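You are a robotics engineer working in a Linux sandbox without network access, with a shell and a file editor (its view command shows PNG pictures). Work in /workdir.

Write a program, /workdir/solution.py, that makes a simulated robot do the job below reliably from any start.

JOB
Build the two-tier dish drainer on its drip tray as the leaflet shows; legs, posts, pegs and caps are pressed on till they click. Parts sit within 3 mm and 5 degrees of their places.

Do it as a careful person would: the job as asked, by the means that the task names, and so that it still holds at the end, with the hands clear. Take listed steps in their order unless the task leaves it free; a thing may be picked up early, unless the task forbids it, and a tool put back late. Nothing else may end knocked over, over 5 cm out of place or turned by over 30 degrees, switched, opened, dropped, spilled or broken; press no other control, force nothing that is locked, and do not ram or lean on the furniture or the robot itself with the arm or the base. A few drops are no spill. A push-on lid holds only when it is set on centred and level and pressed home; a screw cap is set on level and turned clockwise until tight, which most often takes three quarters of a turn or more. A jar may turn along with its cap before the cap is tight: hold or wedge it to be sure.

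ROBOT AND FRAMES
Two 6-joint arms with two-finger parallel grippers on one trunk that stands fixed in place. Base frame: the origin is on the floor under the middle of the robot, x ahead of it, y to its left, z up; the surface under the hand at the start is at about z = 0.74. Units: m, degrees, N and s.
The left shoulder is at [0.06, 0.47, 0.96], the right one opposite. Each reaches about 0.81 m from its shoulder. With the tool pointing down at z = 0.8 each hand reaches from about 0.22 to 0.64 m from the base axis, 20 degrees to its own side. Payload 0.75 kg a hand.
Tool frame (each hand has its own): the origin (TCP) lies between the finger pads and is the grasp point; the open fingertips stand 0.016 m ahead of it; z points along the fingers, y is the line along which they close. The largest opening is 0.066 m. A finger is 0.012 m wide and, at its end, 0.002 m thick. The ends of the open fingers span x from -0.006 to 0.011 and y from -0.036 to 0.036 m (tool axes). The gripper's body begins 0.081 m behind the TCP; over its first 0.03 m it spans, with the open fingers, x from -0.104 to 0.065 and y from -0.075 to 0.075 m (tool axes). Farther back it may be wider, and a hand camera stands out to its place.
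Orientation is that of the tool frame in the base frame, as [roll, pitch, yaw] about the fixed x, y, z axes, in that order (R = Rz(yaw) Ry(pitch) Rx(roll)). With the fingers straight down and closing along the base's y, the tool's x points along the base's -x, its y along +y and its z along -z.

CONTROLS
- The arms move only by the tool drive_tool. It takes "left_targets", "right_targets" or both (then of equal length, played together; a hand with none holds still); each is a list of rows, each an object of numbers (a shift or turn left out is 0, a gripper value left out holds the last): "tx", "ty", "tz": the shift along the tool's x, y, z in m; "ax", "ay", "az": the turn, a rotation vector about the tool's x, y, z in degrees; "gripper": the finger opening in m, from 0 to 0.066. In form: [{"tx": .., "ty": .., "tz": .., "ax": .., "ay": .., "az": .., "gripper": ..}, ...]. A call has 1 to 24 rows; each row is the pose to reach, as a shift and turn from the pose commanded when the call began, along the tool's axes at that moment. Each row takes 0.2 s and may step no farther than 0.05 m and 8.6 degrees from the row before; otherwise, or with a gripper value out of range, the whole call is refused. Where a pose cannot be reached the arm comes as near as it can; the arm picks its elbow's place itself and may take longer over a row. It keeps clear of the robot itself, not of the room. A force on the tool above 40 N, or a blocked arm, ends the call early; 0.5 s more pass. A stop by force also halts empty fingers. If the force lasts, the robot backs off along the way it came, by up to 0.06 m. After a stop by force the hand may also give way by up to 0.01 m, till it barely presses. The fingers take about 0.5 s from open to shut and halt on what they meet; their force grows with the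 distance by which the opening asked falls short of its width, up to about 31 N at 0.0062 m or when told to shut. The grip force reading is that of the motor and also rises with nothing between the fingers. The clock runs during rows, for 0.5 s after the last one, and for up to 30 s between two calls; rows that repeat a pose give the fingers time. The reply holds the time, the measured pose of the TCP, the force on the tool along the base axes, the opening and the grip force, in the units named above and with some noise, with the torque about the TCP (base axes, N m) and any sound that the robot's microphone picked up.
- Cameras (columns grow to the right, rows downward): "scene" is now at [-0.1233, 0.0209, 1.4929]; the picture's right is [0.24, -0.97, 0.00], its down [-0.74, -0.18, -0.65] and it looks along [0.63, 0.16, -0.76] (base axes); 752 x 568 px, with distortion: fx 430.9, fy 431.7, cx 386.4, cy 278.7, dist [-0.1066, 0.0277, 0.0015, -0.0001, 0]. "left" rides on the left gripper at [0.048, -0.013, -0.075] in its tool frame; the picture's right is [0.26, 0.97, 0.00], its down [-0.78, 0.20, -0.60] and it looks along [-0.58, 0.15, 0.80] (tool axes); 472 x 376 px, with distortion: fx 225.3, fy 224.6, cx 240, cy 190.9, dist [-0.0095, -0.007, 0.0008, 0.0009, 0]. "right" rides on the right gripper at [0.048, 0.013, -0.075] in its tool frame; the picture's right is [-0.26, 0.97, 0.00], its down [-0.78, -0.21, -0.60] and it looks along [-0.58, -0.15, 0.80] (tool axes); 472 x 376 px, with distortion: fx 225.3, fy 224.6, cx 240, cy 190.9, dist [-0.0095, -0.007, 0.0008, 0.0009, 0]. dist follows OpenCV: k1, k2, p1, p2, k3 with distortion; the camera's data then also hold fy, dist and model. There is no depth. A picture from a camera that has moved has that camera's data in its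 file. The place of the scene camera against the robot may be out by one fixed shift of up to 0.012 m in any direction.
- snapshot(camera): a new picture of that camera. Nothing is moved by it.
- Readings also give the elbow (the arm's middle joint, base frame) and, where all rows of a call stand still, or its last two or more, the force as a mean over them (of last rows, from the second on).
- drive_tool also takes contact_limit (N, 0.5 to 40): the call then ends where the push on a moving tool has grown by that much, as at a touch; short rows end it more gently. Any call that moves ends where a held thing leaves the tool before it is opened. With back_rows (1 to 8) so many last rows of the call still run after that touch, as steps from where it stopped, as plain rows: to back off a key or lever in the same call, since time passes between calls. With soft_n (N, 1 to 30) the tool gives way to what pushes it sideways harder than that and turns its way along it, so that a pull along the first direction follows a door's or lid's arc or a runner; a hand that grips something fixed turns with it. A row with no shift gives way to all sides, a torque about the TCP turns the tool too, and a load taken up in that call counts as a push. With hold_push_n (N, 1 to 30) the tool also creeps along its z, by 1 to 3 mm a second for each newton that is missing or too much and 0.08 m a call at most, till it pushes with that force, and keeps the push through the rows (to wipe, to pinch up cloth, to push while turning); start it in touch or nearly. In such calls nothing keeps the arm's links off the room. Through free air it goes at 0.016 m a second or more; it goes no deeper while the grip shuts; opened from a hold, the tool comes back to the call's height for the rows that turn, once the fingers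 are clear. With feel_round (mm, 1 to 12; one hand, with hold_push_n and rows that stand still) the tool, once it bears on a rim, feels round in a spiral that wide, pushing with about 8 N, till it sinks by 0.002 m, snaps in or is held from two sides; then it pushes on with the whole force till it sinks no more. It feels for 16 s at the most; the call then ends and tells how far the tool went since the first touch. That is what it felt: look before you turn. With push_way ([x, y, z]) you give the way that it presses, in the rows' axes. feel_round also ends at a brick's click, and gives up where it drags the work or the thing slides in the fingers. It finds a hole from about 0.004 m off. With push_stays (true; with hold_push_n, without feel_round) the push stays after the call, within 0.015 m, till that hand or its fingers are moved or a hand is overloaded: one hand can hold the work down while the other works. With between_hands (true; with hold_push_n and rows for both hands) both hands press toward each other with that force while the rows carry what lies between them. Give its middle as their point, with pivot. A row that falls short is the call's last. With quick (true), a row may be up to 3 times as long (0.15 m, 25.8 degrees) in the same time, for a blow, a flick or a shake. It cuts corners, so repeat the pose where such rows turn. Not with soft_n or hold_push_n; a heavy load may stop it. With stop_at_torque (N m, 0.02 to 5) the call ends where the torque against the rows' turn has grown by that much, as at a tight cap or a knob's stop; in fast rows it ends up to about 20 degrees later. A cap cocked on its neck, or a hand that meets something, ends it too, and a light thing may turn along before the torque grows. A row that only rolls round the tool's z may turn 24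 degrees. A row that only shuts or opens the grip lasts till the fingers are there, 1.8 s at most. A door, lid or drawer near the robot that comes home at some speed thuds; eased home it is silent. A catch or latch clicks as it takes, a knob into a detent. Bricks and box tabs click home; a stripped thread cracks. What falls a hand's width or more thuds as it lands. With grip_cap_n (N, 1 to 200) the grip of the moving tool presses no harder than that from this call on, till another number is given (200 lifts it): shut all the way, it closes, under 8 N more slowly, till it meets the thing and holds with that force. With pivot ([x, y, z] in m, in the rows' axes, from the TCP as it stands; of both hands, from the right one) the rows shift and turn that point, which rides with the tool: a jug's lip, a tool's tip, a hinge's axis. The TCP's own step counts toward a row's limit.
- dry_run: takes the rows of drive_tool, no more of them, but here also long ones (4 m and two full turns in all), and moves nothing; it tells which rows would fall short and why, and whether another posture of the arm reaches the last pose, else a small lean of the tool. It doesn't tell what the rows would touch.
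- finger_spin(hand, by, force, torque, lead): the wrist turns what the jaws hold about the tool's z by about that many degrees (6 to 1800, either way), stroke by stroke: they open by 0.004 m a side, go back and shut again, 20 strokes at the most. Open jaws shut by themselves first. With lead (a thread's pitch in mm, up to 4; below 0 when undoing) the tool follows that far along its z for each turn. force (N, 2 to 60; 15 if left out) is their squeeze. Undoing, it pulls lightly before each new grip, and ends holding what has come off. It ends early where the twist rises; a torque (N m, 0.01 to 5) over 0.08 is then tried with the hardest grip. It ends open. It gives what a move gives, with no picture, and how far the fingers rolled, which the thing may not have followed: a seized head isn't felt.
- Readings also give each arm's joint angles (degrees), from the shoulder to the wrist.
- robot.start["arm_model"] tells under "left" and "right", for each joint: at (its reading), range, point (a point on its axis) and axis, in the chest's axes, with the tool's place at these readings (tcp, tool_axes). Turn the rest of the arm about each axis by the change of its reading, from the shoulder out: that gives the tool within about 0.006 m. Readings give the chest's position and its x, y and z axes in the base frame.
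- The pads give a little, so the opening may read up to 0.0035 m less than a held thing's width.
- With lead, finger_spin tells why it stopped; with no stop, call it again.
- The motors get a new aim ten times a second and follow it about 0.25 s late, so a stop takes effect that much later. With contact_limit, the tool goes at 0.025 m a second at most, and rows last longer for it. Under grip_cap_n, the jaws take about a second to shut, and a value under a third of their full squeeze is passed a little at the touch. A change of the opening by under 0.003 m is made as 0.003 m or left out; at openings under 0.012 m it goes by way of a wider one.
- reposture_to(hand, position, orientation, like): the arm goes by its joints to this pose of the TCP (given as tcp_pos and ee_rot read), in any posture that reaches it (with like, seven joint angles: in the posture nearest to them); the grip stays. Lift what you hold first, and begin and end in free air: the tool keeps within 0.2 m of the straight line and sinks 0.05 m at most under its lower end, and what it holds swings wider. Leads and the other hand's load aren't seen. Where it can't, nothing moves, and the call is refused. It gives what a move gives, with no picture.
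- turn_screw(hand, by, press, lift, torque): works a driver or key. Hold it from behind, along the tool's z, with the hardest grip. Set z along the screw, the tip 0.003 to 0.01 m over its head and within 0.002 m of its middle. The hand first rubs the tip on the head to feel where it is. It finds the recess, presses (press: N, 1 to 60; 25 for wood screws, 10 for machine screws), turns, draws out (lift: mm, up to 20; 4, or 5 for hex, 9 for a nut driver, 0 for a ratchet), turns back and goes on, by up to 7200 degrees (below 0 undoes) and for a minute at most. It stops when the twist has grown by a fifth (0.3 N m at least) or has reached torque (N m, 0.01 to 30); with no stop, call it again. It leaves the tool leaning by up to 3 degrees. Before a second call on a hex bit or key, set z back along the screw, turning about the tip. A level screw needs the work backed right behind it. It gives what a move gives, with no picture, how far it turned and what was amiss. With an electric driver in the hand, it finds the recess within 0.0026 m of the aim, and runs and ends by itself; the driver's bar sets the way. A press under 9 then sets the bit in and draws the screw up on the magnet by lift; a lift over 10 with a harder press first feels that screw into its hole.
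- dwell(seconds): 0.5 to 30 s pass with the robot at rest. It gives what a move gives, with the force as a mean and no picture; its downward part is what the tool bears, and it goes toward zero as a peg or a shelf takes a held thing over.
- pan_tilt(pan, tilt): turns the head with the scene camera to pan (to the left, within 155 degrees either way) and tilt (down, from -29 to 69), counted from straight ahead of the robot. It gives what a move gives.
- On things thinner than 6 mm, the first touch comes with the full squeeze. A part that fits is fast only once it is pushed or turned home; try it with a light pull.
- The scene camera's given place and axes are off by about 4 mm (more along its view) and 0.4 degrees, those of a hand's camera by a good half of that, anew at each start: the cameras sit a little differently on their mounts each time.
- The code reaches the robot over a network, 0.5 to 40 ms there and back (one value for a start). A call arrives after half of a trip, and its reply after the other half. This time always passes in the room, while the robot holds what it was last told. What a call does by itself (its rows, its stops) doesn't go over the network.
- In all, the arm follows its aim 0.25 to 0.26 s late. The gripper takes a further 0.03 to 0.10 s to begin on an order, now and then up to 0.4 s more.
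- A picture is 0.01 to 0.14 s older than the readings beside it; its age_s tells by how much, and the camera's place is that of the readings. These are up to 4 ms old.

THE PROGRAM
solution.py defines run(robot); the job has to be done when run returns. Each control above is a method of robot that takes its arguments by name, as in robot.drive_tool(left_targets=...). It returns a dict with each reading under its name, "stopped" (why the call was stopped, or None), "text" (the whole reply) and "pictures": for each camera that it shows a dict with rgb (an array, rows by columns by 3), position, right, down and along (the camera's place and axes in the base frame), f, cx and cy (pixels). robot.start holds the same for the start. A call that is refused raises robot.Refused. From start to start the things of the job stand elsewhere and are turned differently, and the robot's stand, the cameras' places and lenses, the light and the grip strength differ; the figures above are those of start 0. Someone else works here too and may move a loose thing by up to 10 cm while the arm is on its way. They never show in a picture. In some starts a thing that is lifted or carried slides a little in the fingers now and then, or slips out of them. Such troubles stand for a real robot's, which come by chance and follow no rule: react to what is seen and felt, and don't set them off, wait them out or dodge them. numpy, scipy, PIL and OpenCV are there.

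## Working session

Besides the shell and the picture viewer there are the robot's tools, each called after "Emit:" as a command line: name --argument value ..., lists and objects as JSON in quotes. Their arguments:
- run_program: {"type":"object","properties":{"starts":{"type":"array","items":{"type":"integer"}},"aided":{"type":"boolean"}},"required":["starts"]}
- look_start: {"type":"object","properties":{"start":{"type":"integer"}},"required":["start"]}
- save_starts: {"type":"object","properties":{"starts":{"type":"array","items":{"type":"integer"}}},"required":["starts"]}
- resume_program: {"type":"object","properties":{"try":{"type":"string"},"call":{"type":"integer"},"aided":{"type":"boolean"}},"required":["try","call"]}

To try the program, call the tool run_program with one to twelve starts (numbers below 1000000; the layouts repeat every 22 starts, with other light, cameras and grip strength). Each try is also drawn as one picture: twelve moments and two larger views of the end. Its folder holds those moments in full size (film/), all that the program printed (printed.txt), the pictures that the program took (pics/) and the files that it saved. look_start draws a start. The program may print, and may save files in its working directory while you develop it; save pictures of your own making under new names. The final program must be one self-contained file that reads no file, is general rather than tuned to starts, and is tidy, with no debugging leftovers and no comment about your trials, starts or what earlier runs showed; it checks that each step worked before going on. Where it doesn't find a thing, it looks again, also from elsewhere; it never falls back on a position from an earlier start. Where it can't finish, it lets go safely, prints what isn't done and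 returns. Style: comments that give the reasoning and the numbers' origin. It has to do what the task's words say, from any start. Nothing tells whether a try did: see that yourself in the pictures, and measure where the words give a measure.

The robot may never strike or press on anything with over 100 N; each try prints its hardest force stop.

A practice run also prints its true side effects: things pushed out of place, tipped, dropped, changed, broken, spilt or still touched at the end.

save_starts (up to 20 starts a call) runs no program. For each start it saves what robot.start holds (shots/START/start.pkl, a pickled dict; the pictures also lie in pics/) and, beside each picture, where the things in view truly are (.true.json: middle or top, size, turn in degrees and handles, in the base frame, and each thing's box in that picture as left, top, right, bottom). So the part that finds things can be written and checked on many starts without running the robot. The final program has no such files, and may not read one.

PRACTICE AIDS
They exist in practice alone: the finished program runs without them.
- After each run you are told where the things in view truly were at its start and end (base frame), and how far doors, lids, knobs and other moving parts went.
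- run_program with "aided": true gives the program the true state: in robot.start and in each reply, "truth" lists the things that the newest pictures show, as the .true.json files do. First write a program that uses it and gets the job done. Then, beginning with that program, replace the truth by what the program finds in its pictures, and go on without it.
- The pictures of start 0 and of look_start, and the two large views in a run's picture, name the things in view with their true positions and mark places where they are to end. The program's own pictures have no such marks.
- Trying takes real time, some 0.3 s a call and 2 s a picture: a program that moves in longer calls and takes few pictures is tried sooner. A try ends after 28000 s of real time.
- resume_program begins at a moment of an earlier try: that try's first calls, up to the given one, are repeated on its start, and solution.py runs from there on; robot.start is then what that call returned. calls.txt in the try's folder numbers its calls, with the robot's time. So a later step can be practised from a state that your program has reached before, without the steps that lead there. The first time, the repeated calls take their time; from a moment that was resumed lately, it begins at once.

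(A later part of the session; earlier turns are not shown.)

View /tmp/m0.png

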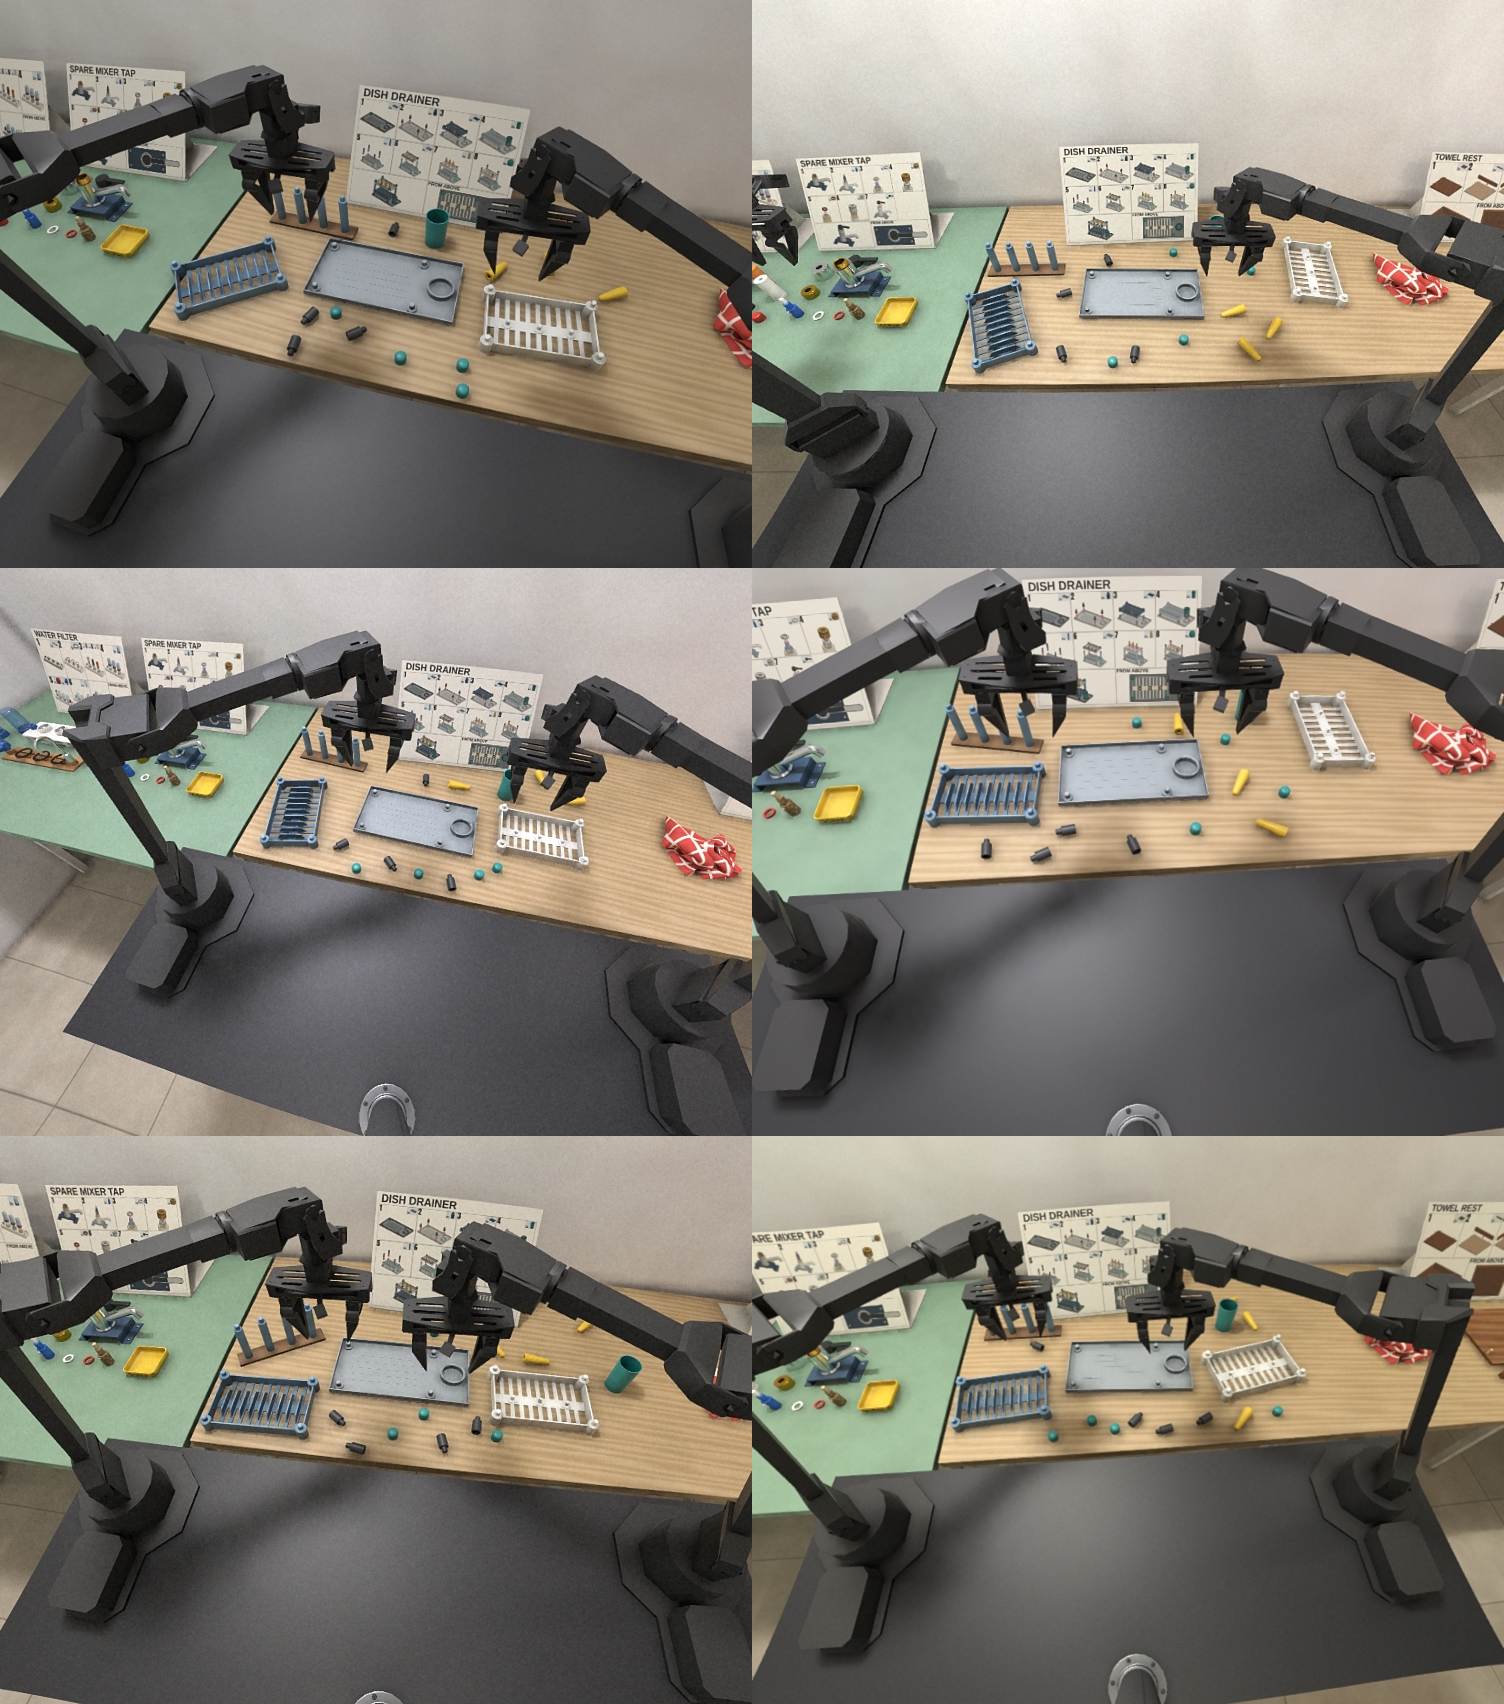

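View /tmp/m6.png

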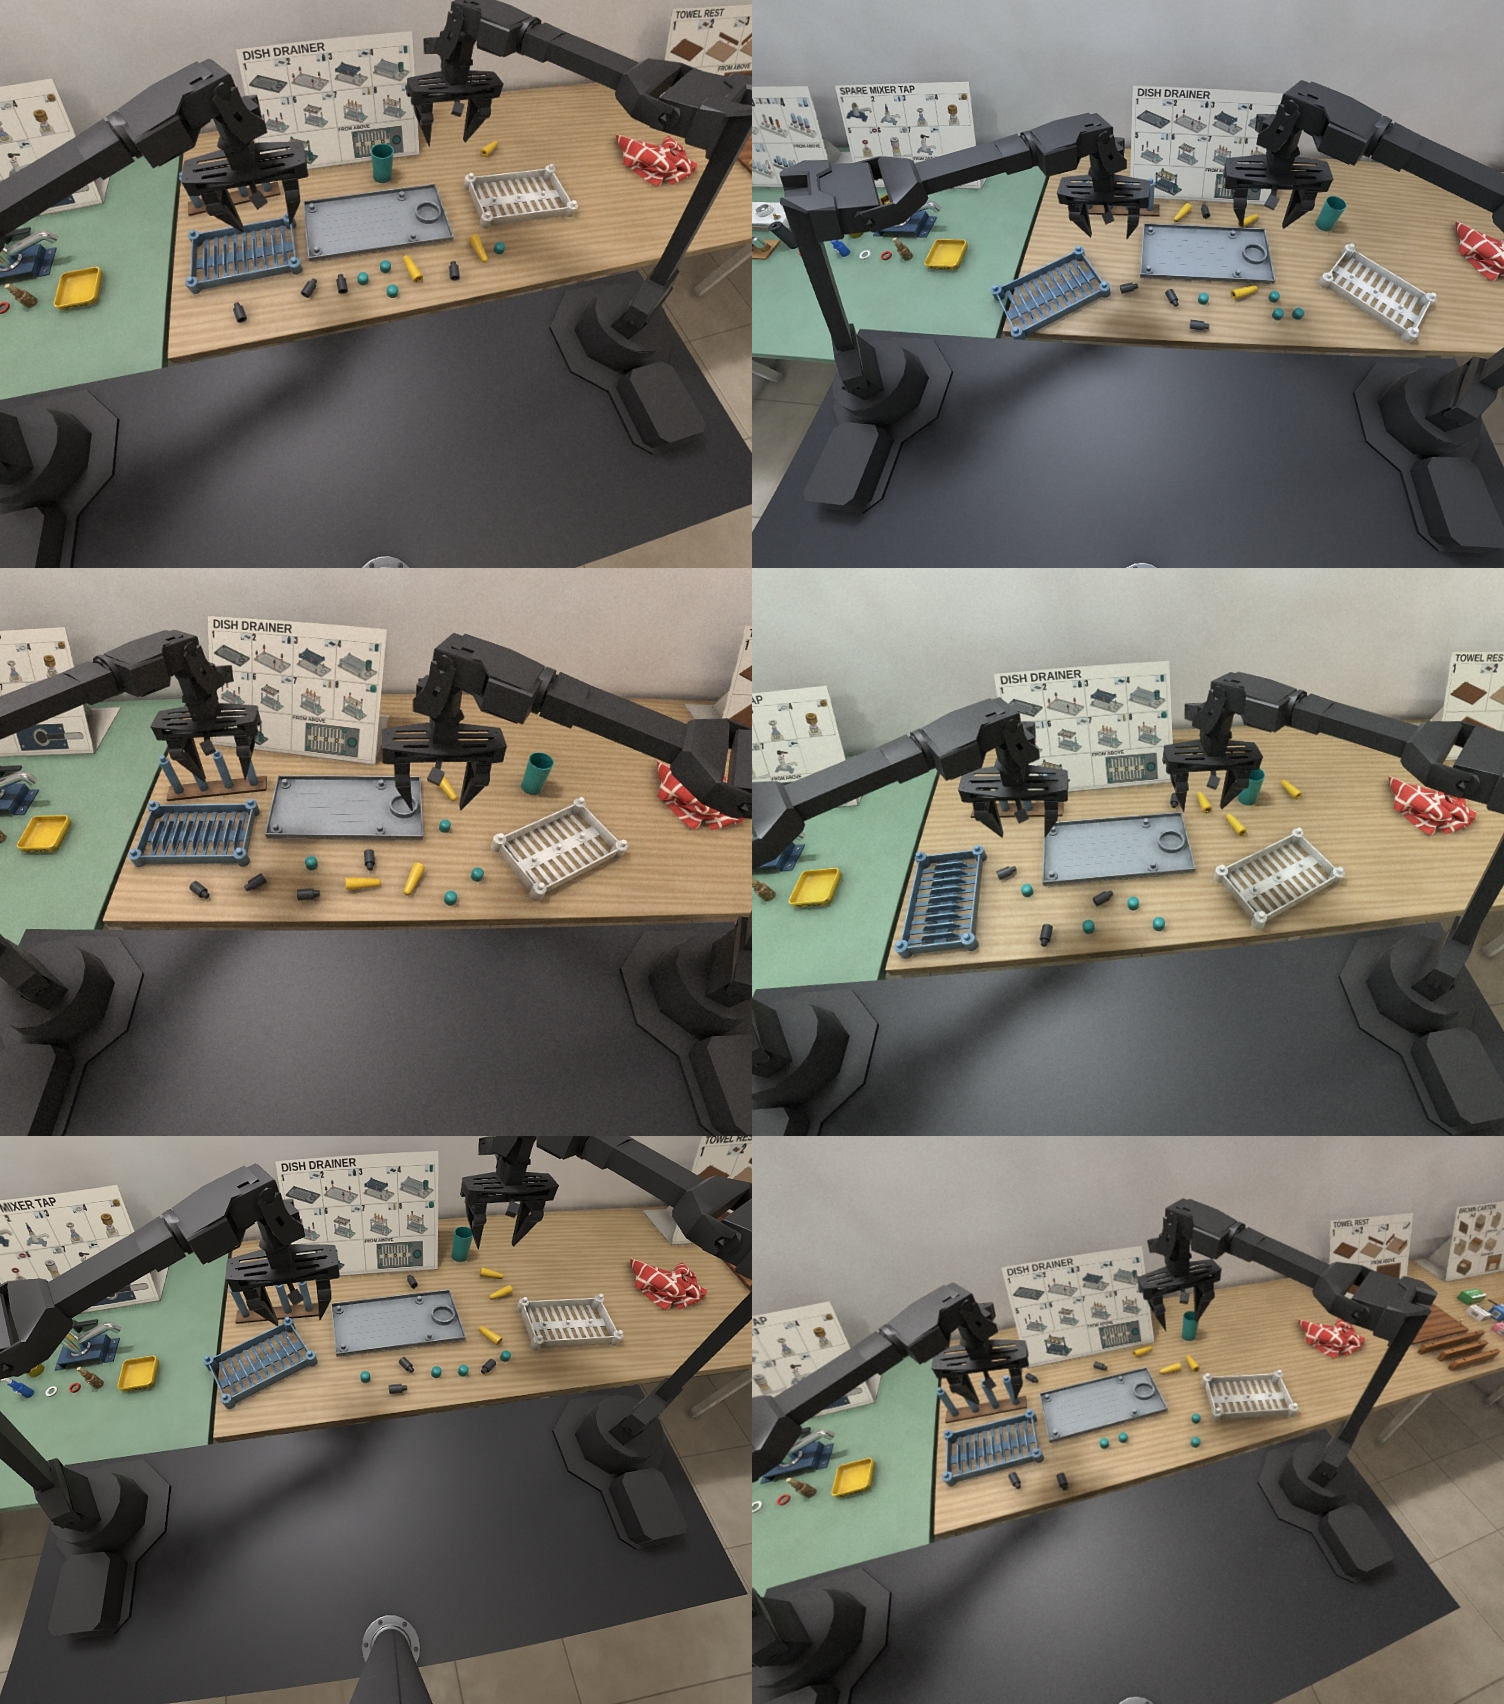

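```bash
cd /workdir; cat > tools_truth.py <<'E'
import json,sys
import numpy as np
from PIL import Image,ImageDraw
W=Image.new('RGB',(1600,1680),'white'); D=ImageDraw.Draw(W)
col={'corner cap':'teal','short leg':'black','long post':'blue','drip tray':'gray','plate tier':'blue','glass tier':'orange','cutlery cup':'green'}
names=set()
for s in range(22):
    seen={}
    for c in ('scene','left','right'):
        for t in json.load(open(f'shots/{s}/pics/000_{c}.true.json'))['things']:
            seen[(t['name'],tuple(t['centre']))]=t; names.add(t['name'])
    ox,oy=(s%4)*400+200,(s//4)*280+270
    P=lambda x,y:(ox-y*270,oy-x*270)
    D.text((ox-190,oy-260),str(s),fill='red')
    for y in(.47,-.47):
        c=P(.06,y);D.ellipse([c[0]-5,c[1]-5,c[0]+5,c[1]+5],outline='red')
    for k,t in seen.items():
        a=np.radians(t['yaw']);sx,sy=t['size'][:2]
        if t['tilt']>45: sx=t['size'][2]
        pts=[P(t['centre'][0]+np.cos(a)*u*sx/2-np.sin(a)*v*sy/2,t['centre'][1]+np.sin(a)*u*sx/2+np.cos(a)*v*sy/2) for u,v in((1,1),(1,-1),(-1,-1),(-1,1))]
        D.polygon(pts,outline=col.get(t['name'],'red'))
    print(s,[(t['name'],t['centre'][:2],t['yaw']) for t in seen.values() if t['name'] in('drip tray','plate tier','glass tier','cutlery cup')],len(seen), set(t['tilt'] for t in seen.values() if t['name']=='short leg'),set(t['tilt'] for t in seen.values() if t['name']=='corner cap'))
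W.save('/tmp/lay.png');print(names)
E
python3 tools_truth.py
```

```text
0 [('drip tray', [0.491, 0.179], -91.0), ('cutlery cup', [0.644, 0.093], 125.0), ('plate tier', [0.403, 0.526], 126.0), ('glass tier', [0.441, -0.165], -87.0)] 16 {90} {0}
1 [('drip tray', [0.507, -0.033], -92.0), ('cutlery cup', [0.729, -0.276], 9.0), ('plate tier', [0.406, 0.343], 22.0), ('glass tier', [0.58, -0.55], -10.0)] 16 {90} {0}
2 [('drip tray', [0.458, 0.064], -92.0), ('cutlery cup', [0.623, -0.184], -49.0), ('plate tier', [0.405, 0.412], 12.0), ('glass tier', [0.477, -0.282], -91.0)] 16 {90} {0}
3 [('drip tray', [0.49, -0.03], -90.0), ('cutlery cup', [0.661, -0.331], 60.0), ('plate tier', [0.442, 0.294], -93.0), ('glass tier', [0.599, -0.536], -1.0)] 16 {90} {0}
4 [('drip tray', [0.491, 0.034], -91.0), ('cutlery cup', [0.52, -0.505], -85.0), ('plate tier', [0.349, 0.346], -89.0), ('glass tier', [0.44, -0.302], -90.0)] 16 {90} {0}
5 [('drip tray', [0.491, -0.032], -94.0), ('cutlery cup', [0.629, -0.325], 170.0), ('plate tier', [0.406, 0.298], -85.0), ('glass tier', [0.455, -0.367], -77.0)] 16 {90} {0}
6 [('drip tray', [0.484, -0.135], -93.0), ('cutlery cup', [0.633, -0.183], 112.0), ('plate tier', [0.457, 0.174], -90.0), ('glass tier', [0.483, -0.499], -92.0)] 16 {90} {0}
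7 [('drip tray', [0.49, -0.13], -90.0), ('cutlery cup', [0.62, -0.477], 87.0), ('plate tier', [0.344, 0.243], 126.0), ('glass tier', [0.391, -0.55], -131.0)] 16 {90} {0}
8 [('drip tray', [0.513, 0.076], -91.0), ('cutlery cup', [0.576, -0.351], -180.0), ('plate tier', [0.44, 0.392], -90.0), ('glass tier', [0.396, -0.369], 117.0)] 16 {90} {0}
9 [('drip tray', [0.49, -0.03], -90.0), ('cutlery cup', [0.621, -0.375], -43.0), ('plate tier', [0.386, 0.341], 2.0), ('glass tier', [0.368, -0.373], -67.0)] 16 {90} {0}
10 [('drip tray', [0.502, -0.125], -90.0), ('cutlery cup', [0.741, -0.359], -137.0), ('plate tier', [0.426, 0.228], 114.0), ('glass tier', [0.433, -0.579], 87.0)] 16 {90} {0}
11 [('drip tray', [0.492, -0.12], -89.0), ('cutlery cup', [0.695, -0.474], -45.0), ('plate tier', [0.432, 0.188], -90.0), ('glass tier', [0.386, -0.527], -103.0)] 16 {90} {0}
12 [('drip tray', [0.54, -0.13], -90.0), ('cutlery cup', [0.648, -0.356], -133.0), ('plate tier', [0.502, 0.193], -90.0), ('glass tier', [0.502, -0.583], -46.0)] 16 {90} {0}
13 [('drip tray', [0.49, -0.08], -90.0), ('cutlery cup', [0.654, -0.413], -113.0), ('plate tier', [0.383, 0.241], -104.0), ('glass tier', [0.382, -0.394], 177.0)] 16 {90} {0}
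14 [('drip tray', [0.521, -0.097], -94.0), ('cutlery cup', [0.583, -0.621], -32.0), ('plate tier', [0.442, 0.23], -94.0), ('glass tier', [0.359, -0.44], 133.0)] 16 {90} {0}
15 [('drip tray', [0.49, -0.03], -90.0), ('cutlery cup', [0.628, -0.541], -147.0), ('plate tier', [0.457, 0.284], -95.0), ('glass tier', [0.44, -0.352], -90.0)] 16 {90} {0}
16 [('drip tray', [0.537, -0.12], -91.0), ('cutlery cup', [0.77, -0.508], -134.0), ('plate tier', [0.506, 0.243], -94.0), ('glass tier', [0.441, -0.47], 132.0)] 16 {90} {0}
17 [('drip tray', [0.493, 0.08], -90.0), ('cutlery cup', [0.633, -0.072], 1.0), ('plate tier', [0.369, 0.378], 179.0), ('glass tier', [0.433, -0.342], 93.0)] 16 {90} {0}
18 [('drip tray', [0.5, -0.114], -91.0), ('cutlery cup', [0.656, -0.587], 95.0), ('plate tier', [0.425, 0.2], -90.0), ('glass tier', [0.394, -0.512], 19.0)] 16 {90} {0}
19 [('drip tray', [0.473, -0.116], -91.0), ('cutlery cup', [0.745, -0.572], 55.0), ('plate tier', [0.44, 0.192], -90.0), ('glass tier', [0.396, -0.473], 145.0)] 16 {90} {0}
20 [('drip tray', [0.49, 0.02], -90.0), ('cutlery cup', [0.653, -0.298], -43.0), ('plate tier', [0.439, 0.349], -90.0), ('glass tier', [0.455, -0.403], -89.0)] 16 {90} {0}
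21 [('drip tray', [0.49, -0.03], -90.0), ('cutlery cup', [0.633, -0.369], -4.0), ('plate tier', [0.455, 0.285], -94.0), ('glass tier', [0.411, -0.384], -94.0)] 16 {90} {0}
{'glass tier', 'short leg', 'long post', 'drip tray', 'plate tier', 'cutlery cup', 'corner cap'}
```

View /tmp/lay.png

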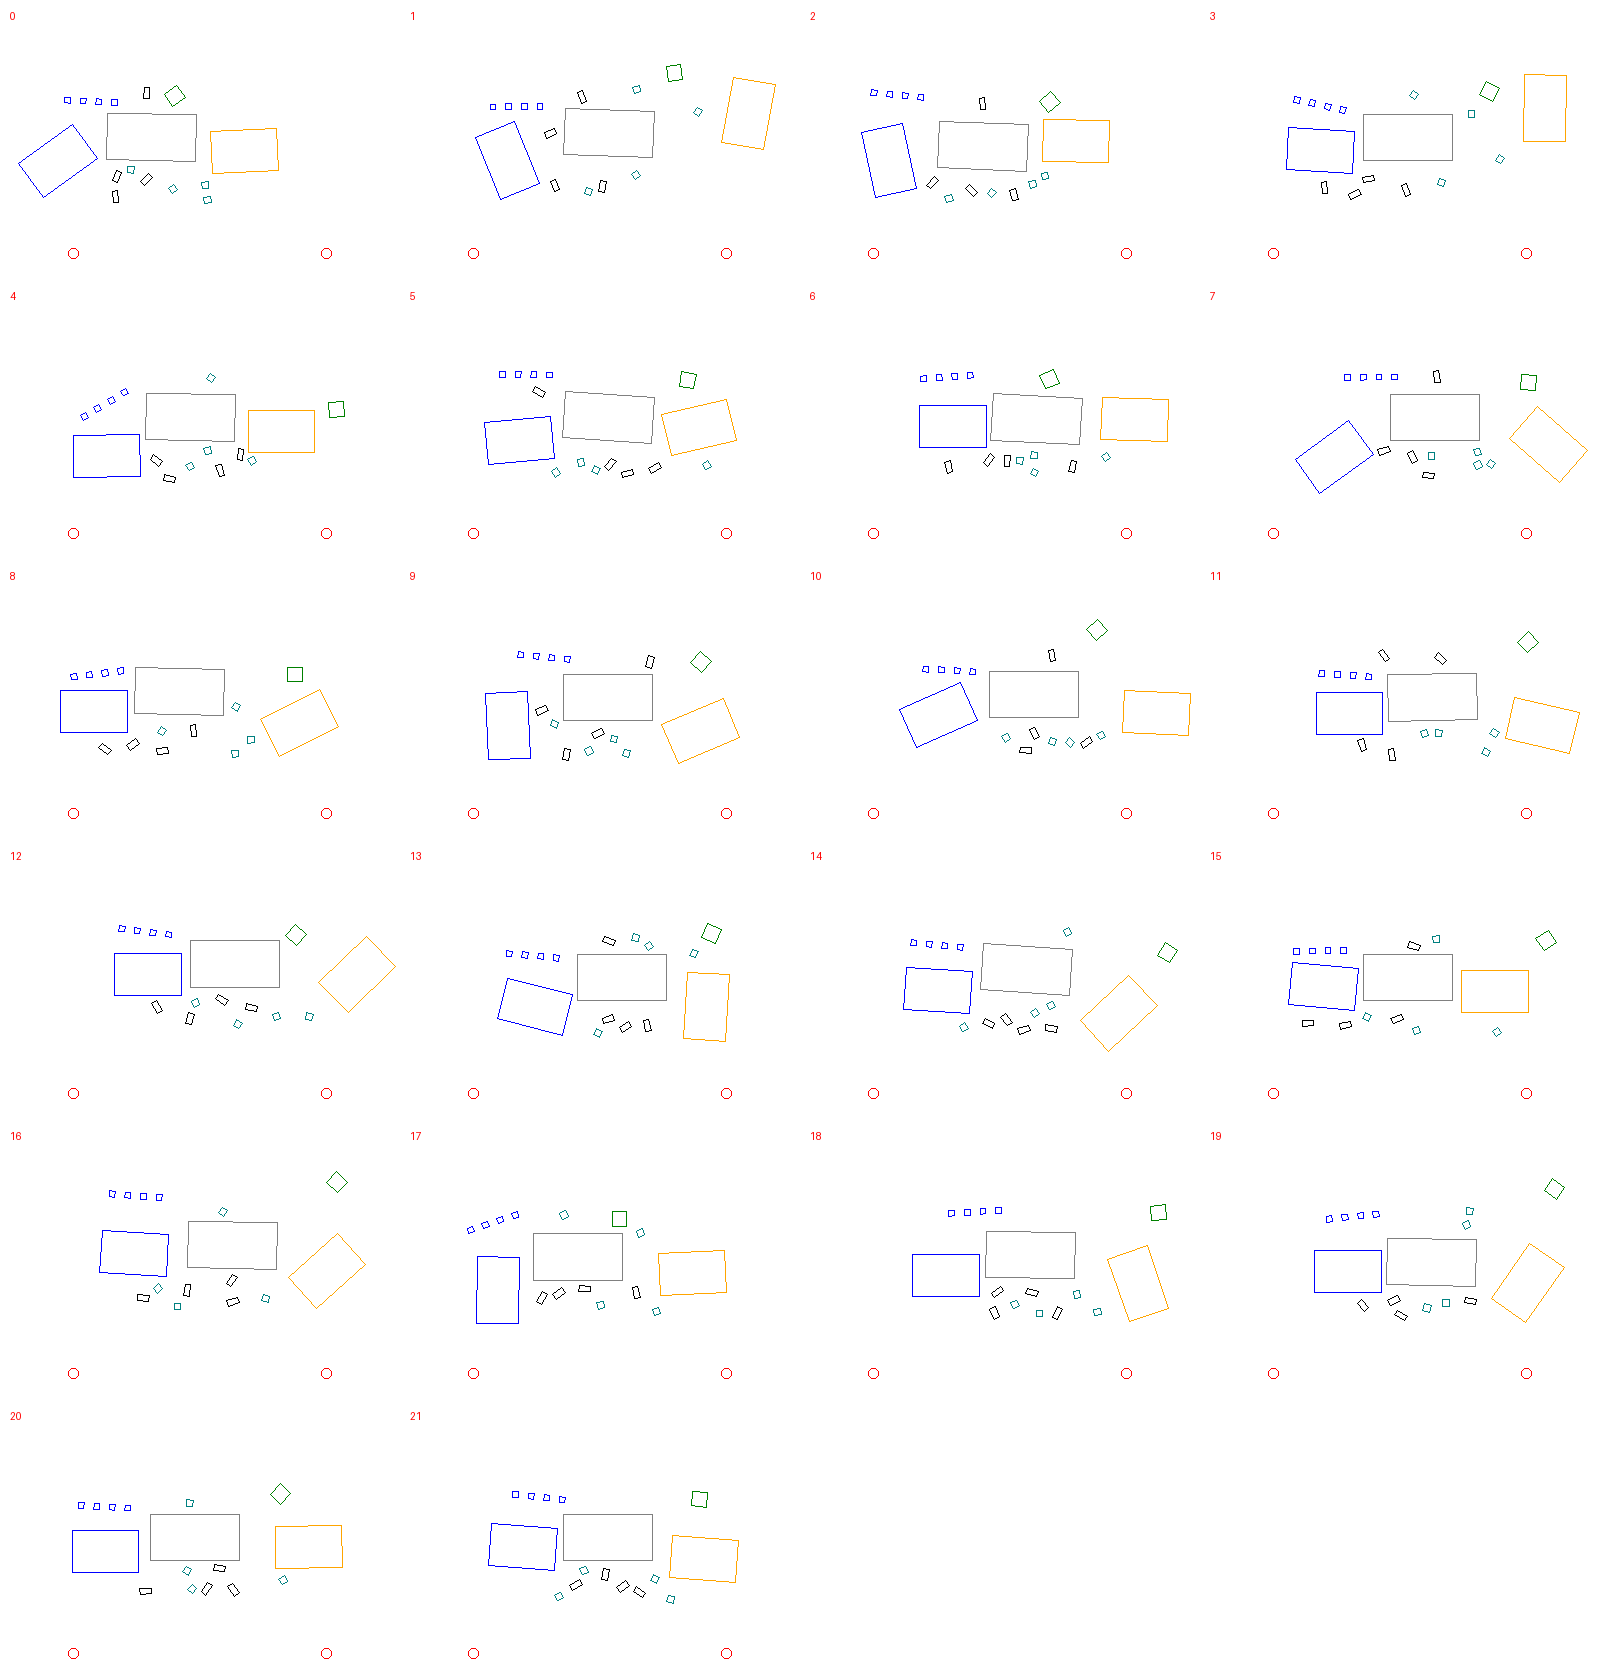

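```bash
mkdir -p /workdir/dev; cd /workdir; cat > dev/base.py <<'E'
import numpy as np, time, pickle, os
from scipy.spatial.transform import Rotation as Rot
DOWN=np.array([[-1.,0,0],[0,1,0],[0,0,-1]])
def rz(a): return Rot.from_euler('z',a,degrees=True).as_matrix()
def ry(a): return Rot.from_euler('y',a,degrees=True).as_matrix()
def rx(a): return Rot.from_euler('x',a,degrees=True).as_matrix()
class Bot:
    def __init__(s,robot):
        s.r=robot; s.last=robot.start; s.log=[]
    def pose(s,h):
        return np.array(s.last[h+'_tcp_pos']),Rot.from_euler('xyz',s.last[h+'_ee_rot'],degrees=True).as_matrix()
    def rows(s,h,p,R,grip=None,step=0.04,ang=7.5):
        p0,R0=s.pose(h)
        d=R0.T@(np.array(p)-p0); w=Rot.from_matrix(R0.T@R).as_rotvec(degrees=True)
        n=int(max(1,np.ceil(np.linalg.norm(d)/step),np.ceil(np.linalg.norm(w)/ang)))
        out=[]
        for i in range(1,min(n,24)+1):
            a,b=d*i/n,w*i/n
            r=dict(tx=a[0],ty=a[1],tz=a[2],ax=b[0],ay=b[1],az=b[2])
            r={k:float(v) for k,v in r.items()}
            if grip is not None: r['gripper']=grip
            out.append(r)
        return out,n<=24
    def drive(s,h,rows,**k):
        t=time.time()
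        s.last=s.r.drive_tool(**{h+'_targets':rows},**k)
        s.dt=time.time()-t
        return s.last
    def move(s,h,p,R,grip=None,**k):
        while True:
            rows,done=s.rows(h,p,R,grip)
            s.drive(h,rows,**k)
            if done or s.last['stopped']: break
        q,Q=s.pose(h)
        print(h,'move',np.round(p,4),'err mm',np.round((q-p)*1e3,1),'deg',np.round(Rot.from_matrix(Q@R.T).as_rotvec(degrees=True),1),s.last['stopped'],'%.2fs'%s.dt,list(s.last.get('pictures',{})))
        return s.last
E
cat > solution.py <<'E'
import sys,os
print(os.getcwd(), os.listdir('.'), __file__)
sys.path.insert(0,'/workdir/dev')
from base import *
def run(robot):
    b=Bot(robot)
    print([a for a in dir(robot) if not a.startswith('_')])
    r=b.move('left',[0.40,0.45,1.0],DOWN)
    print(r['text']); print(r.keys())
    for y,z in ((0.2,1.0),(0.1,1.02),(0.1,0.93),(0.25,0.95)):
        r=b.move('right',[0.55,y-0.05,z],ry(-35)@DOWN)
        t=time.time(); r=robot.snapshot(camera='right'); print('snap',time.time()-t, r.keys())
    print(r['text'])
E
```

```text
(no output)
```

Emit:
run_program --starts '[0]' --aided true

```text
start 0: the program ran to its end; ended at 5 s after 9 calls; force stops 0; side effects: none; picture: runs/003_start0/film.png
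truly, at the start (base frame, m): drip tray middle [0.491, 0.179, 0.751], turned -91.0 degrees; cutlery cup middle [0.644, 0.093, 0.783], turned 125.0 degrees; plate tier middle [0.403, 0.526, 0.761], turned 126.0 degrees; glass tier middle [0.441, -0.165, 0.761], turned -87.0 degrees; short leg middle [0.656, 0.198, 0.75], turned 177.0 degrees; long post middle [0.629, 0.491, 0.801], turned -92.0 degrees; corner cap middle [0.3, 0.1, 0.751], turned 44.0 degrees; short leg middle [0.335, 0.199, 0.75], turned 133.0 degrees; long post middle [0.626, 0.433, 0.801], turned -92.0 degrees; corner cap middle [0.372, 0.257, 0.751], turned -95.0 degrees; short leg middle [0.271, 0.313, 0.75], turned 4.0 degrees; long post middle [0.623, 0.375, 0.801], turned -92.0 degrees; corner cap middle [0.314, -0.02, 0.751], turned -174.0 degrees; short leg middle [0.347, 0.308, 0.75], turned -21.0 degrees; long post middle [0.621, 0.317, 0.801], turned -92.0 degrees; corner cap middle [0.26, -0.028, 0.751], turned -169.0 degrees
truly, at the end (base frame, m): drip tray middle [0.491, 0.179, 0.751], turned -91.0 degrees; cutlery cup middle [0.644, 0.093, 0.783], turned 125.0 degrees; plate tier middle [0.403, 0.526, 0.761], turned 126.0 degrees; glass tier middle [0.441, -0.165, 0.761], turned -87.0 degrees; short leg middle [0.656, 0.198, 0.75], turned 177.0 degrees; long post middle [0.629, 0.491, 0.801], turned -92.0 degrees; corner cap middle [0.3, 0.1, 0.751], turned 44.0 degrees; short leg middle [0.335, 0.199, 0.75], turned 133.0 degrees; long post middle [0.626, 0.433, 0.801], turned -92.0 degrees; corner cap middle [0.372, 0.257, 0.751], turned -95.0 degrees; short leg middle [0.271, 0.313, 0.75], turned 4.0 degrees; long post middle [0.623, 0.375, 0.801], turned -92.0 degrees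; corner cap middle [0.314, -0.02, 0.751], turned -174.0 degrees; short leg middle [0.347, 0.308, 0.75], turned -21.0 degrees; long post middle [0.621, 0.317, 0.801], turned -92.0 degrees; corner cap middle [0.26, -0.028, 0.751], turned -169.0 degrees
/workdir/runs/003_start0 ['.link', 'solution.py', 'printed.txt', 'pics'] solution.py
['Refused', 'start']
left move [0.4  0.45 1.  ] err mm [-0.2 -2.8  3.4] deg [-0.1 -0.6  0.4] None 1.74s []
time: 1.6
left_tcp_pos: [0.3998, 0.4472, 1.0034]
left_ee_rot: [-179.9, 0.6, -179.6]
left_contact_force: [0.1, 0.0, 0.2]
left_wrist_torque: [0.01, 0.05, 0.03]
left_opening: 0.0659
left_finger_force: 0.1
left_joint angles: [3.8, -2.8, 0.0, 104.3, 0.1, 78.0, 4.1]
left_elbow: [0.1039, 0.467, 1.2632]
right_tcp_pos: [0.346, -0.0635, 1.009]
right_ee_rot: [-178.9, -0.9, -179.6]
right_contact_force: [-1.0, -1.8, -1.2]
right_wrist_torque: [0.02, -0.03, 0.01]
right_opening: 0.0659
right_finger_force: 0.0
right_joint angles: [54.8, 30.3, 0.0, 56.0, 0.1, 95.2, 54.4]
right_elbow: [0.177, -0.3039, 1.1888]
left joints allow a turn about the tool's z of: [170.0, -170.0]
chest position: [0.0, -0.0002, 0.96]
chest axes: [[1.0, 0.0, 0.0], [0.0, 1.0, 0.0], [0.0, 0.0, 1.0]]
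head pan, tilt: [14.0, 49.4]
dict_keys(['stopped', 'text', 'time', 'left_tcp_pos', 'left_ee_rot', 'left_contact_force', 'left_wrist_torque', 'left_opening', 'left_finger_force', 'left_joint angles', 'left_elbow', 'right_tcp_pos', 'right_ee_rot', 'right_contact_force', 'right_wrist_torque', 'right_opening', 'right_finger_force', 'right_joint angles', 'right_elbow', "left joints allow a turn about the tool's z of", 'chest position', 'chest axes', 'head pan, tilt', 'truth', 'pictures'])
right move [0.55 0.15 1.  ] err mm [-151.3 -164.6    6.6] deg [-0.7 27.1 -0.7] None 1.27s []
snap 1.2290492057800293 dict_keys(['stopped', 'text', 'taken', 'truth', 'pictures'])
right move [0.55 0.05 1.02] err mm [-150.4  -64.   -13.6] deg [-0.6 26.8 -0.7] None 0.89s []
snap 1.0690975189208984 dict_keys(['stopped', 'text', 'taken', 'truth', 'pictures'])
right move [0.55 0.05 0.93] err mm [-142.6  -61.7   71.2] deg [-0.5 25.  -0.5] None 0.88s []
snap 1.032611608505249 dict_keys(['stopped', 'text', 'taken', 'truth', 'pictures'])
right move [0.55 0.2  0.95] err mm [-142.2 -211.2   50.8] deg [-0.5 24.9 -0.5] None 0.84s []
snap 1.7332160472869873 dict_keys(['stopped', 'text', 'taken', 'truth', 'pictures'])
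taken
```

```bash
cd /workdir; ls -R runs/003_start0; cat runs/003_start0/calls.txt | cut -c1-300; ls -la runs/003_start0
```

```text
runs/003_start0:
calls.txt
film
film.png
pics
printed.txt
solution.py

runs/003_start0/film:
00_0s.png
01_0s.png
02_0s.png
03_5s.png
04_5s.png
05_5s.png
06_5s.png
07_5s.png
08_5s.png
09_5s.png
10_5s.png
11_5s.png

runs/003_start0/pics:
000_left.json
000_left.png
000_right.json
000_right.png
000_scene.json
000_scene.png
003_right.json
003_right.png
005_right.json
005_right.png
007_right.json
007_right.png
010_right.json
010_right.png
1 1.6 s drive_tool
2 2.8 s drive_tool
3 2.8 s snapshot
4 3.5 s drive_tool
5 3.6 s snapshot
6 4.3 s drive_tool
7 4.3 s snapshot
8 5.1 s drive_tool
9 5.1 s snapshot
total 924
drwxr-xr-x 4 agent agent   4096 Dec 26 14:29 .
drwxr-xr-x 3 agent agent   4096 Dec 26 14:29 ..
-rw-r--r-- 1 agent agent    163 Jan  1  1970 calls.txt
drwxr-xr-x 2 agent agent   4096 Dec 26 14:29 film
-rw-r--r-- 1 agent agent 917175 Jan  1  1970 film.png
drwxr-xr-x 2 agent agent   4096 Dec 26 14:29 pics
-rw-r--r-- 1 agent agent   2161 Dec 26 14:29 printed.txt
-rw-r--r-- 1 agent agent    519 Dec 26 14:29 solution.py
```

View /workdir/runs/003_start0/film.png

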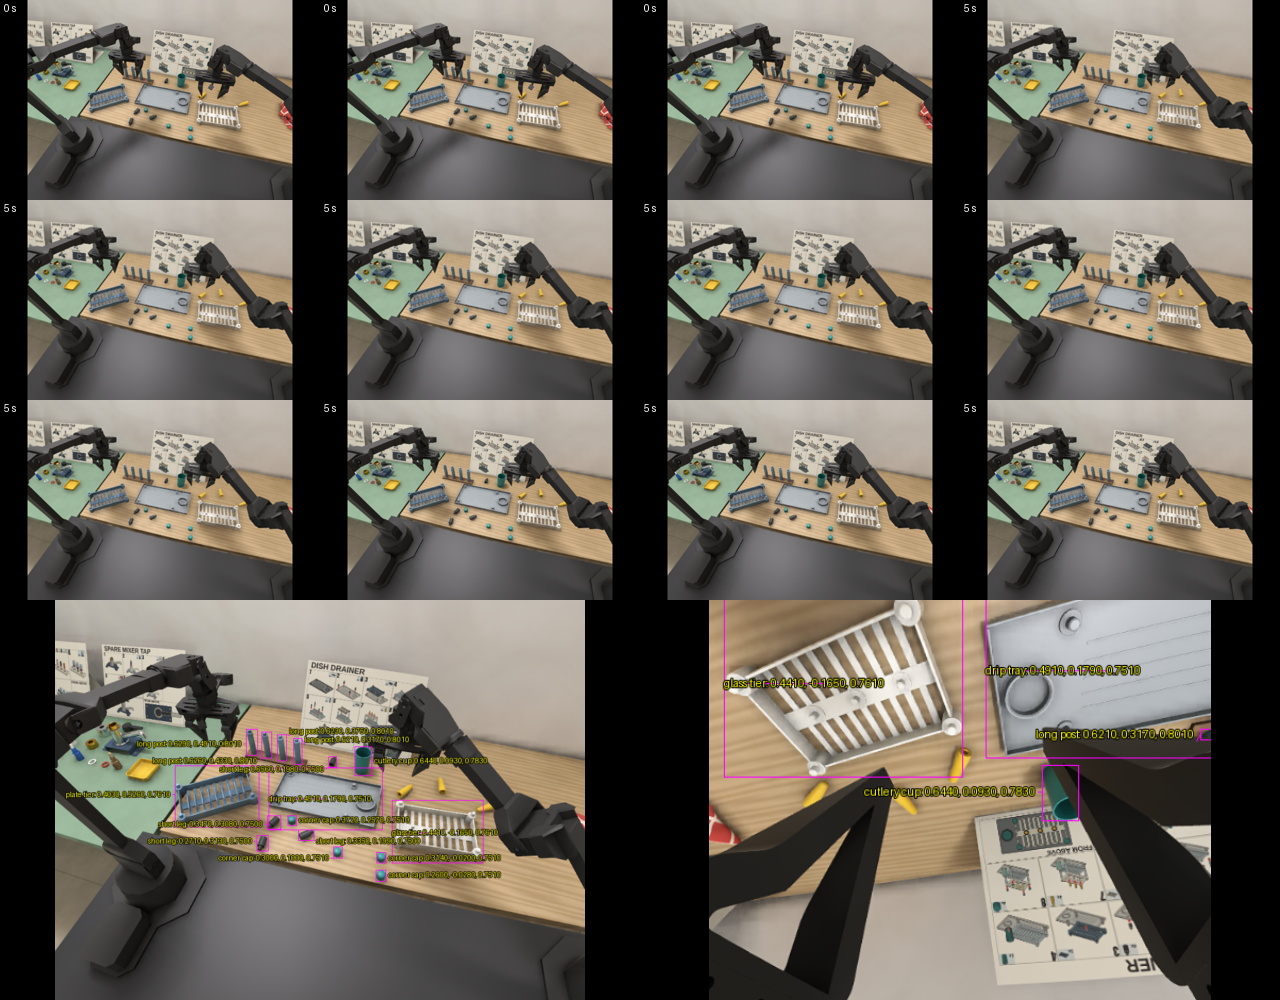

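```bash
cd /workdir; cat > dev/base.py <<'E'
import numpy as np, time, pickle, os, cv2, json
from scipy.spatial.transform import Rotation as Rot
DOWN=np.array([[-1.,0,0],[0,1,0],[0,0,-1]])
def rz(a): return Rot.from_euler('z',a,degrees=True).as_matrix()
def ry(a): return Rot.from_euler('y',a,degrees=True).as_matrix()
def rx(a): return Rot.from_euler('x',a,degrees=True).as_matrix()
def unit(v): v=np.asarray(v,float); return v/np.linalg.norm(v)
SIDE={'left':1,'right':-1}
LU,LF,LT=0.3059,0.3,0.1997
def fk(h,q):
    s=SIDE[h]; q=list(q)
    if len(q)==7: del q[2]
    R=rz(-s*q[0]); sh=np.array([0.06,0.47*s,0.96])
    R2=R@ry(q[1]); el=sh+R2@np.array([0.06,0,0.3])
    R3=R2@ry(q[2]-90); w=el+R3@np.array([LF,0,0])
    R6=R3@rx(-s*q[3])@ry(q[4])@rx(-s*q[5])
    Rt=R6@np.array([[0,0,1.],[0,1,0],[-1,0,0]])
    return w+Rt[:,2]*LT,Rt
def ik(h,p,R):
    s=SIDE[h]; w=np.asarray(p)-R[:,2]*LT-np.array([0.06,0.47*s,0.96])
    hd=np.degrees(np.arctan2(w[1],w[0])); r=np.hypot(w[0],w[1]); d=np.linalg.norm(w)
    if d>LU+LF-1e-3: return None
    e=np.degrees(np.arctan2(w[2],r)); a=np.degrees(np.arccos((LU**2+d*d-LF**2)/(2*LU*d))); b=np.degrees(np.arccos((LF**2+d*d-LU**2)/(2*LF*d)))
    q1=78.69-(e+a); q2=90-q1-(e-b)
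    M=(rz(hd)@ry(q1+q2-90)).T@R@np.array([[0,0,1.],[0,1,0],[-1,0,0]]).T
    t=Rot.from_matrix(M).as_euler('XYX',degrees=True)
    return np.array([-s*hd,q1,q2,-s*t[0],t[1],-s*t[2]]),d
class Cam:
    def __init__(s,p):
        s.p=np.array(p['position'],float); R=np.array([p['right'],p['down'],p['along']],float).T
        u,_,v=np.linalg.svd(R); s.R=u@v
        s.K=np.array([[p['f'],0,p['cx']],[0,p.get('fy',p['f']),p['cy']],[0,0,1.]]); s.d=np.array(p.get('dist',[0]*5),float); s.rgb=p.get('rgb')
    def proj(s,P):
        X=(np.asarray(P,float)-s.p)@s.R; x=X[...,0]/X[...,2]; y=X[...,1]/X[...,2]; r=x*x+y*y
        k1,k2,p1,p2,k3=s.d; f=1+r*(k1+r*(k2+r*k3))
        return np.stack([s.K[0,0]*(x*f+2*p1*x*y+p2*(r+2*x*x))+s.K[0,2],s.K[1,1]*(y*f+p1*(r+2*y*y)+2*p2*x*y)+s.K[1,2]],-1)
    def ray(s,uv):
        n=cv2.undistortPoints(np.array(uv,float).reshape(-1,1,2),s.K,s.d).reshape(-1,2)
        return np.c_[n,np.ones(len(n))]@s.R.T
    def onz(s,uv,z):
        r=s.ray(uv); return s.p+r*((z-s.p[2])/r[:,2])[:,None]
def load(path):
    p=json.load(open(path+'.json')); p['rgb']=cv2.imread(path+'.png')[...,::-1].copy(); return Cam(p)
def camT(h):
    s=SIDE[h]; R=np.array([[0.26*s,0.97,0],[-0.78,0.205*s,-0.6],[-0.58,0.15*s,0.8]]).T
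    u,_,v=np.linalg.svd(R); return np.array([0.048,-0.013*s,-0.075]),u@v
def lookpose(h,target,dist,R):
    t,Rc=camT(h)
    return np.array(target)-R@(t+Rc[:,2]*dist)
class Bot:
    def __init__(s,robot):
        s.r=robot; s.last=robot.start; s.log=[]; s.n=0
    def pose(s,h):
        return np.array(s.last[h+'_tcp_pos']),Rot.from_euler('xyz',s.last[h+'_ee_rot'],degrees=True).as_matrix()
    def rows(s,h,p,R,grip=None,step=0.04,ang=7.5):
        p0,R0=s.pose(h)
        d=R0.T@(np.array(p)-p0); w=Rot.from_matrix(R0.T@R).as_rotvec(degrees=True)
        n=int(max(1,np.ceil(np.linalg.norm(d)/step),np.ceil(np.linalg.norm(w)/ang)))
        out=[]
        for i in range(1,min(n,24)+1):
            a,b=d*i/n,w*i/n
            r=dict(tx=a[0],ty=a[1],tz=a[2],ax=b[0],ay=b[1],az=b[2])
            r={k:float(v) for k,v in r.items()}
            if grip is not None: r['gripper']=grip
            out.append(r)
        return out,n<=24
    def drive(s,h,rows,**k):
        t=time.time()
        s.last=s.r.drive_tool(**{h+'_targets':rows},**k)
        s.dt=time.time()-t
        return s.last
    def move(s,h,p,R,grip=None,**k):
        while True:
            rows,done=s.rows(h,p,R,grip)
            s.drive(h,rows,**k)
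            if done or s.last['stopped']: break
        q,Q=s.pose(h)
        print(h,'move',np.round(p,4),'err mm',np.round((q-p)*1e3,1),'deg',np.round(Rot.from_matrix(Q@R.T).as_rotvec(degrees=True),1),s.last['stopped'],'%.2fs'%s.dt)
        return s.last
    def snap(s,c,tag=''):
        r=s.r.snapshot(camera=c); p=r['pictures'][c]
        s.log.append(dict(tag=tag,cam=c,pic=p,truth=r.get('truth'),read={k:v for k,v in s.last.items() if k not in('pictures','truth')}))
        return Cam(p)
    def save(s): pickle.dump(s.log,open('log.pkl','wb'))
E
cd dev; python3 -c "
from base import *
for st in (0,3,7):
  d=pickle.load(open(f'../shots/{st}/start.pkl','rb'))
  for h in SIDE:
    m=d['arm_model'][h]; p,R=fk(h,m['at']); print(p-np.array(m['tcp'])-[0,0,.96], np.abs(R.T-m['tool_axes']).max(), ik(h,p,R), m['at'])
    c=Cam(d['pictures'][h]); p=np.array(d[h+'_tcp_pos']);R=Rot.from_euler('xyz',d[h+'_ee_rot'],degrees=True).as_matrix()
    print(R.T@(c.p-p),(R.T@c.R).T.round(4).tolist(),c.K.tolist(),c.d)
c=load('../shots/0/pics/000_scene')
print(c.onz([[347,205],[480,228]],0.74))
for z in (0.9,0.95,1.0,1.05): print(c.onz([[359,86],[530,110]],z))
"
```

```text
[ 2.75921678e-04 -2.66710901e-04  7.92874327e-05] 0.0008807128967388035 (array([ 3.05500000e+01, -3.95953453e+00,  9.73516527e+01, -3.99997890e-02,
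        8.78078818e+01,  3.02799945e+01]), np.float64(0.4429952657321288)) [30.55, -3.96, 0.0, 97.36, -0.04, 87.8, 30.28]
[ 0.04826833 -0.01287817 -0.075108  ] [[0.2563, 0.9666, -0.0015], [-0.7746, 0.2045, -0.5984], [-0.5781, 0.1546, 0.8012]] [[225.3, 0.0, 240.0], [0.0, 224.6, 190.9], [0.0, 0.0, 1.0]] [-0.0095 -0.007   0.0008  0.0009  0.    ]
[ 0.00012182  0.00032951 -0.00022007] 0.0008464940164296213 (array([5.48400000e+01, 3.02777271e+01, 5.59910923e+01, 8.00014085e-02,
       9.51611806e+01, 5.44400157e+01]), np.float64(0.5604262143925465)) [54.84, 30.27, 0.0, 56.01, 0.08, 95.15, 54.44]
[ 0.04814368  0.01210734 -0.07418112] [[-0.2564, 0.9666, -0.0008], [-0.7753, -0.2062, -0.597], [-0.5772, -0.1524, 0.8023]] [[225.3, 0.0, 240.0], [0.0, 224.6, 190.9], [0.0, 0.0, 1.0]] [-0.0095 -0.007   0.0008  0.0009  0.    ]
[ 0.00021733 -0.00037542 -0.00013554] 0.0008310814192496949 (array([5.17600000e+01, 1.61844089e+01, 7.11664991e+01, 6.00006498e-02,
       9.39090920e+01, 5.14700095e+01]), np.float64(0.5251120098715302)) [51.76, 16.18, 0.0, 71.18, 0.06, 93.9, 51.47]
[ 0.04779171 -0.01349378 -0.07456112] [[0.2569, 0.9665, -0.0012], [-0.7763, 0.2056, -0.5958], [-0.5756, 0.1539, 0.8031]] [[225.3, 0.0, 240.0], [0.0, 224.6, 190.9], [0.0, 0.0, 1.0]] [-0.0095 -0.007   0.0008  0.0009  0.    ]
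[ 1.93310081e-04  3.49588762e-04 -3.00040730e-05] 0.0008877270383126686 (array([5.08900000e+01, 1.11130880e+01, 7.90484160e+01, 8.00002142e-02,
       9.10384960e+01, 5.05400119e+01]), np.float64(0.5030967308187726)) [50.89, 11.11, 0.0, 79.06, 0.08, 91.03, 50.54]
[ 0.04767461  0.01167663 -0.07443419] [[-0.2544, 0.9671, -0.0002], [-0.7766, -0.2044, -0.596], [-0.5764, -0.1515, 0.803]] [[225.3, 0.0, 240.0], [0.0, 224.6, 190.9], [0.0, 0.0, 1.0]] [-0.0095 -0.007   0.0008  0.0009  0.    ]
[ 0.00021963 -0.00028524 -0.00012716] 0.0008625319444769252 (array([5.31400000e+01, 2.31441885e+01, 7.24068302e+01, 9.99988419e-03,
       8.57789813e+01, 5.29000016e+01]), np.float64(0.5218096855429658)) [53.14, 23.14, 0.01, 72.42, 0.01, 85.77, 52.9]
[ 0.0481976  -0.01285997 -0.07487017] [[0.2558, 0.9667, -0.001], [-0.7753, 0.2046, -0.5975], [-0.5774, 0.1536, 0.8019]] [[225.3, 0.0, 240.0], [0.0, 224.6, 190.9], [0.0, 0.0, 1.0]] [-0.0095 -0.007   0.0008  0.0009  0.    ]
[ 2.56196512e-04  3.61860043e-04 -5.95391574e-05] 0.0007691820958808633 (array([5.01600000e+01, 6.78252827e+00, 8.26991751e+01, 7.00003211e-02,
       9.18182966e+01, 4.99700101e+01]), np.float64(0.4920868476975975)) [50.16, 6.78, 0.0, 82.71, 0.07, 91.81, 49.97]
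[ 0.04811877  0.01238277 -0.07456287] [[-0.2557, 0.9667, -0.001], [-0.7764, -0.206, -0.5957], [-0.576, -0.1516, 0.8032]] [[225.3, 0.0, 240.0], [0.0, 224.6, 190.9], [0.0, 0.0, 1.0]] [-0.0095 -0.007   0.0008  0.0009  0.    ]
[[ 0.7326849   0.34439862  0.74      ]
 [ 0.72890334 -0.01554125  0.74      ]]
[[ 1.10110123  0.41230845  0.9       ]
 [ 1.08421    -0.10034393  0.9       ]]
[[ 0.99784594  0.37930049  0.95      ]
 [ 0.98237917 -0.09011928  0.95      ]]
[[ 0.89459065  0.34629252  1.        ]
 [ 0.88054833 -0.07989463  1.        ]]
[[ 0.79133536  0.31328456  1.05      ]
 [ 0.7787175  -0.06966997  1.05      ]]
```

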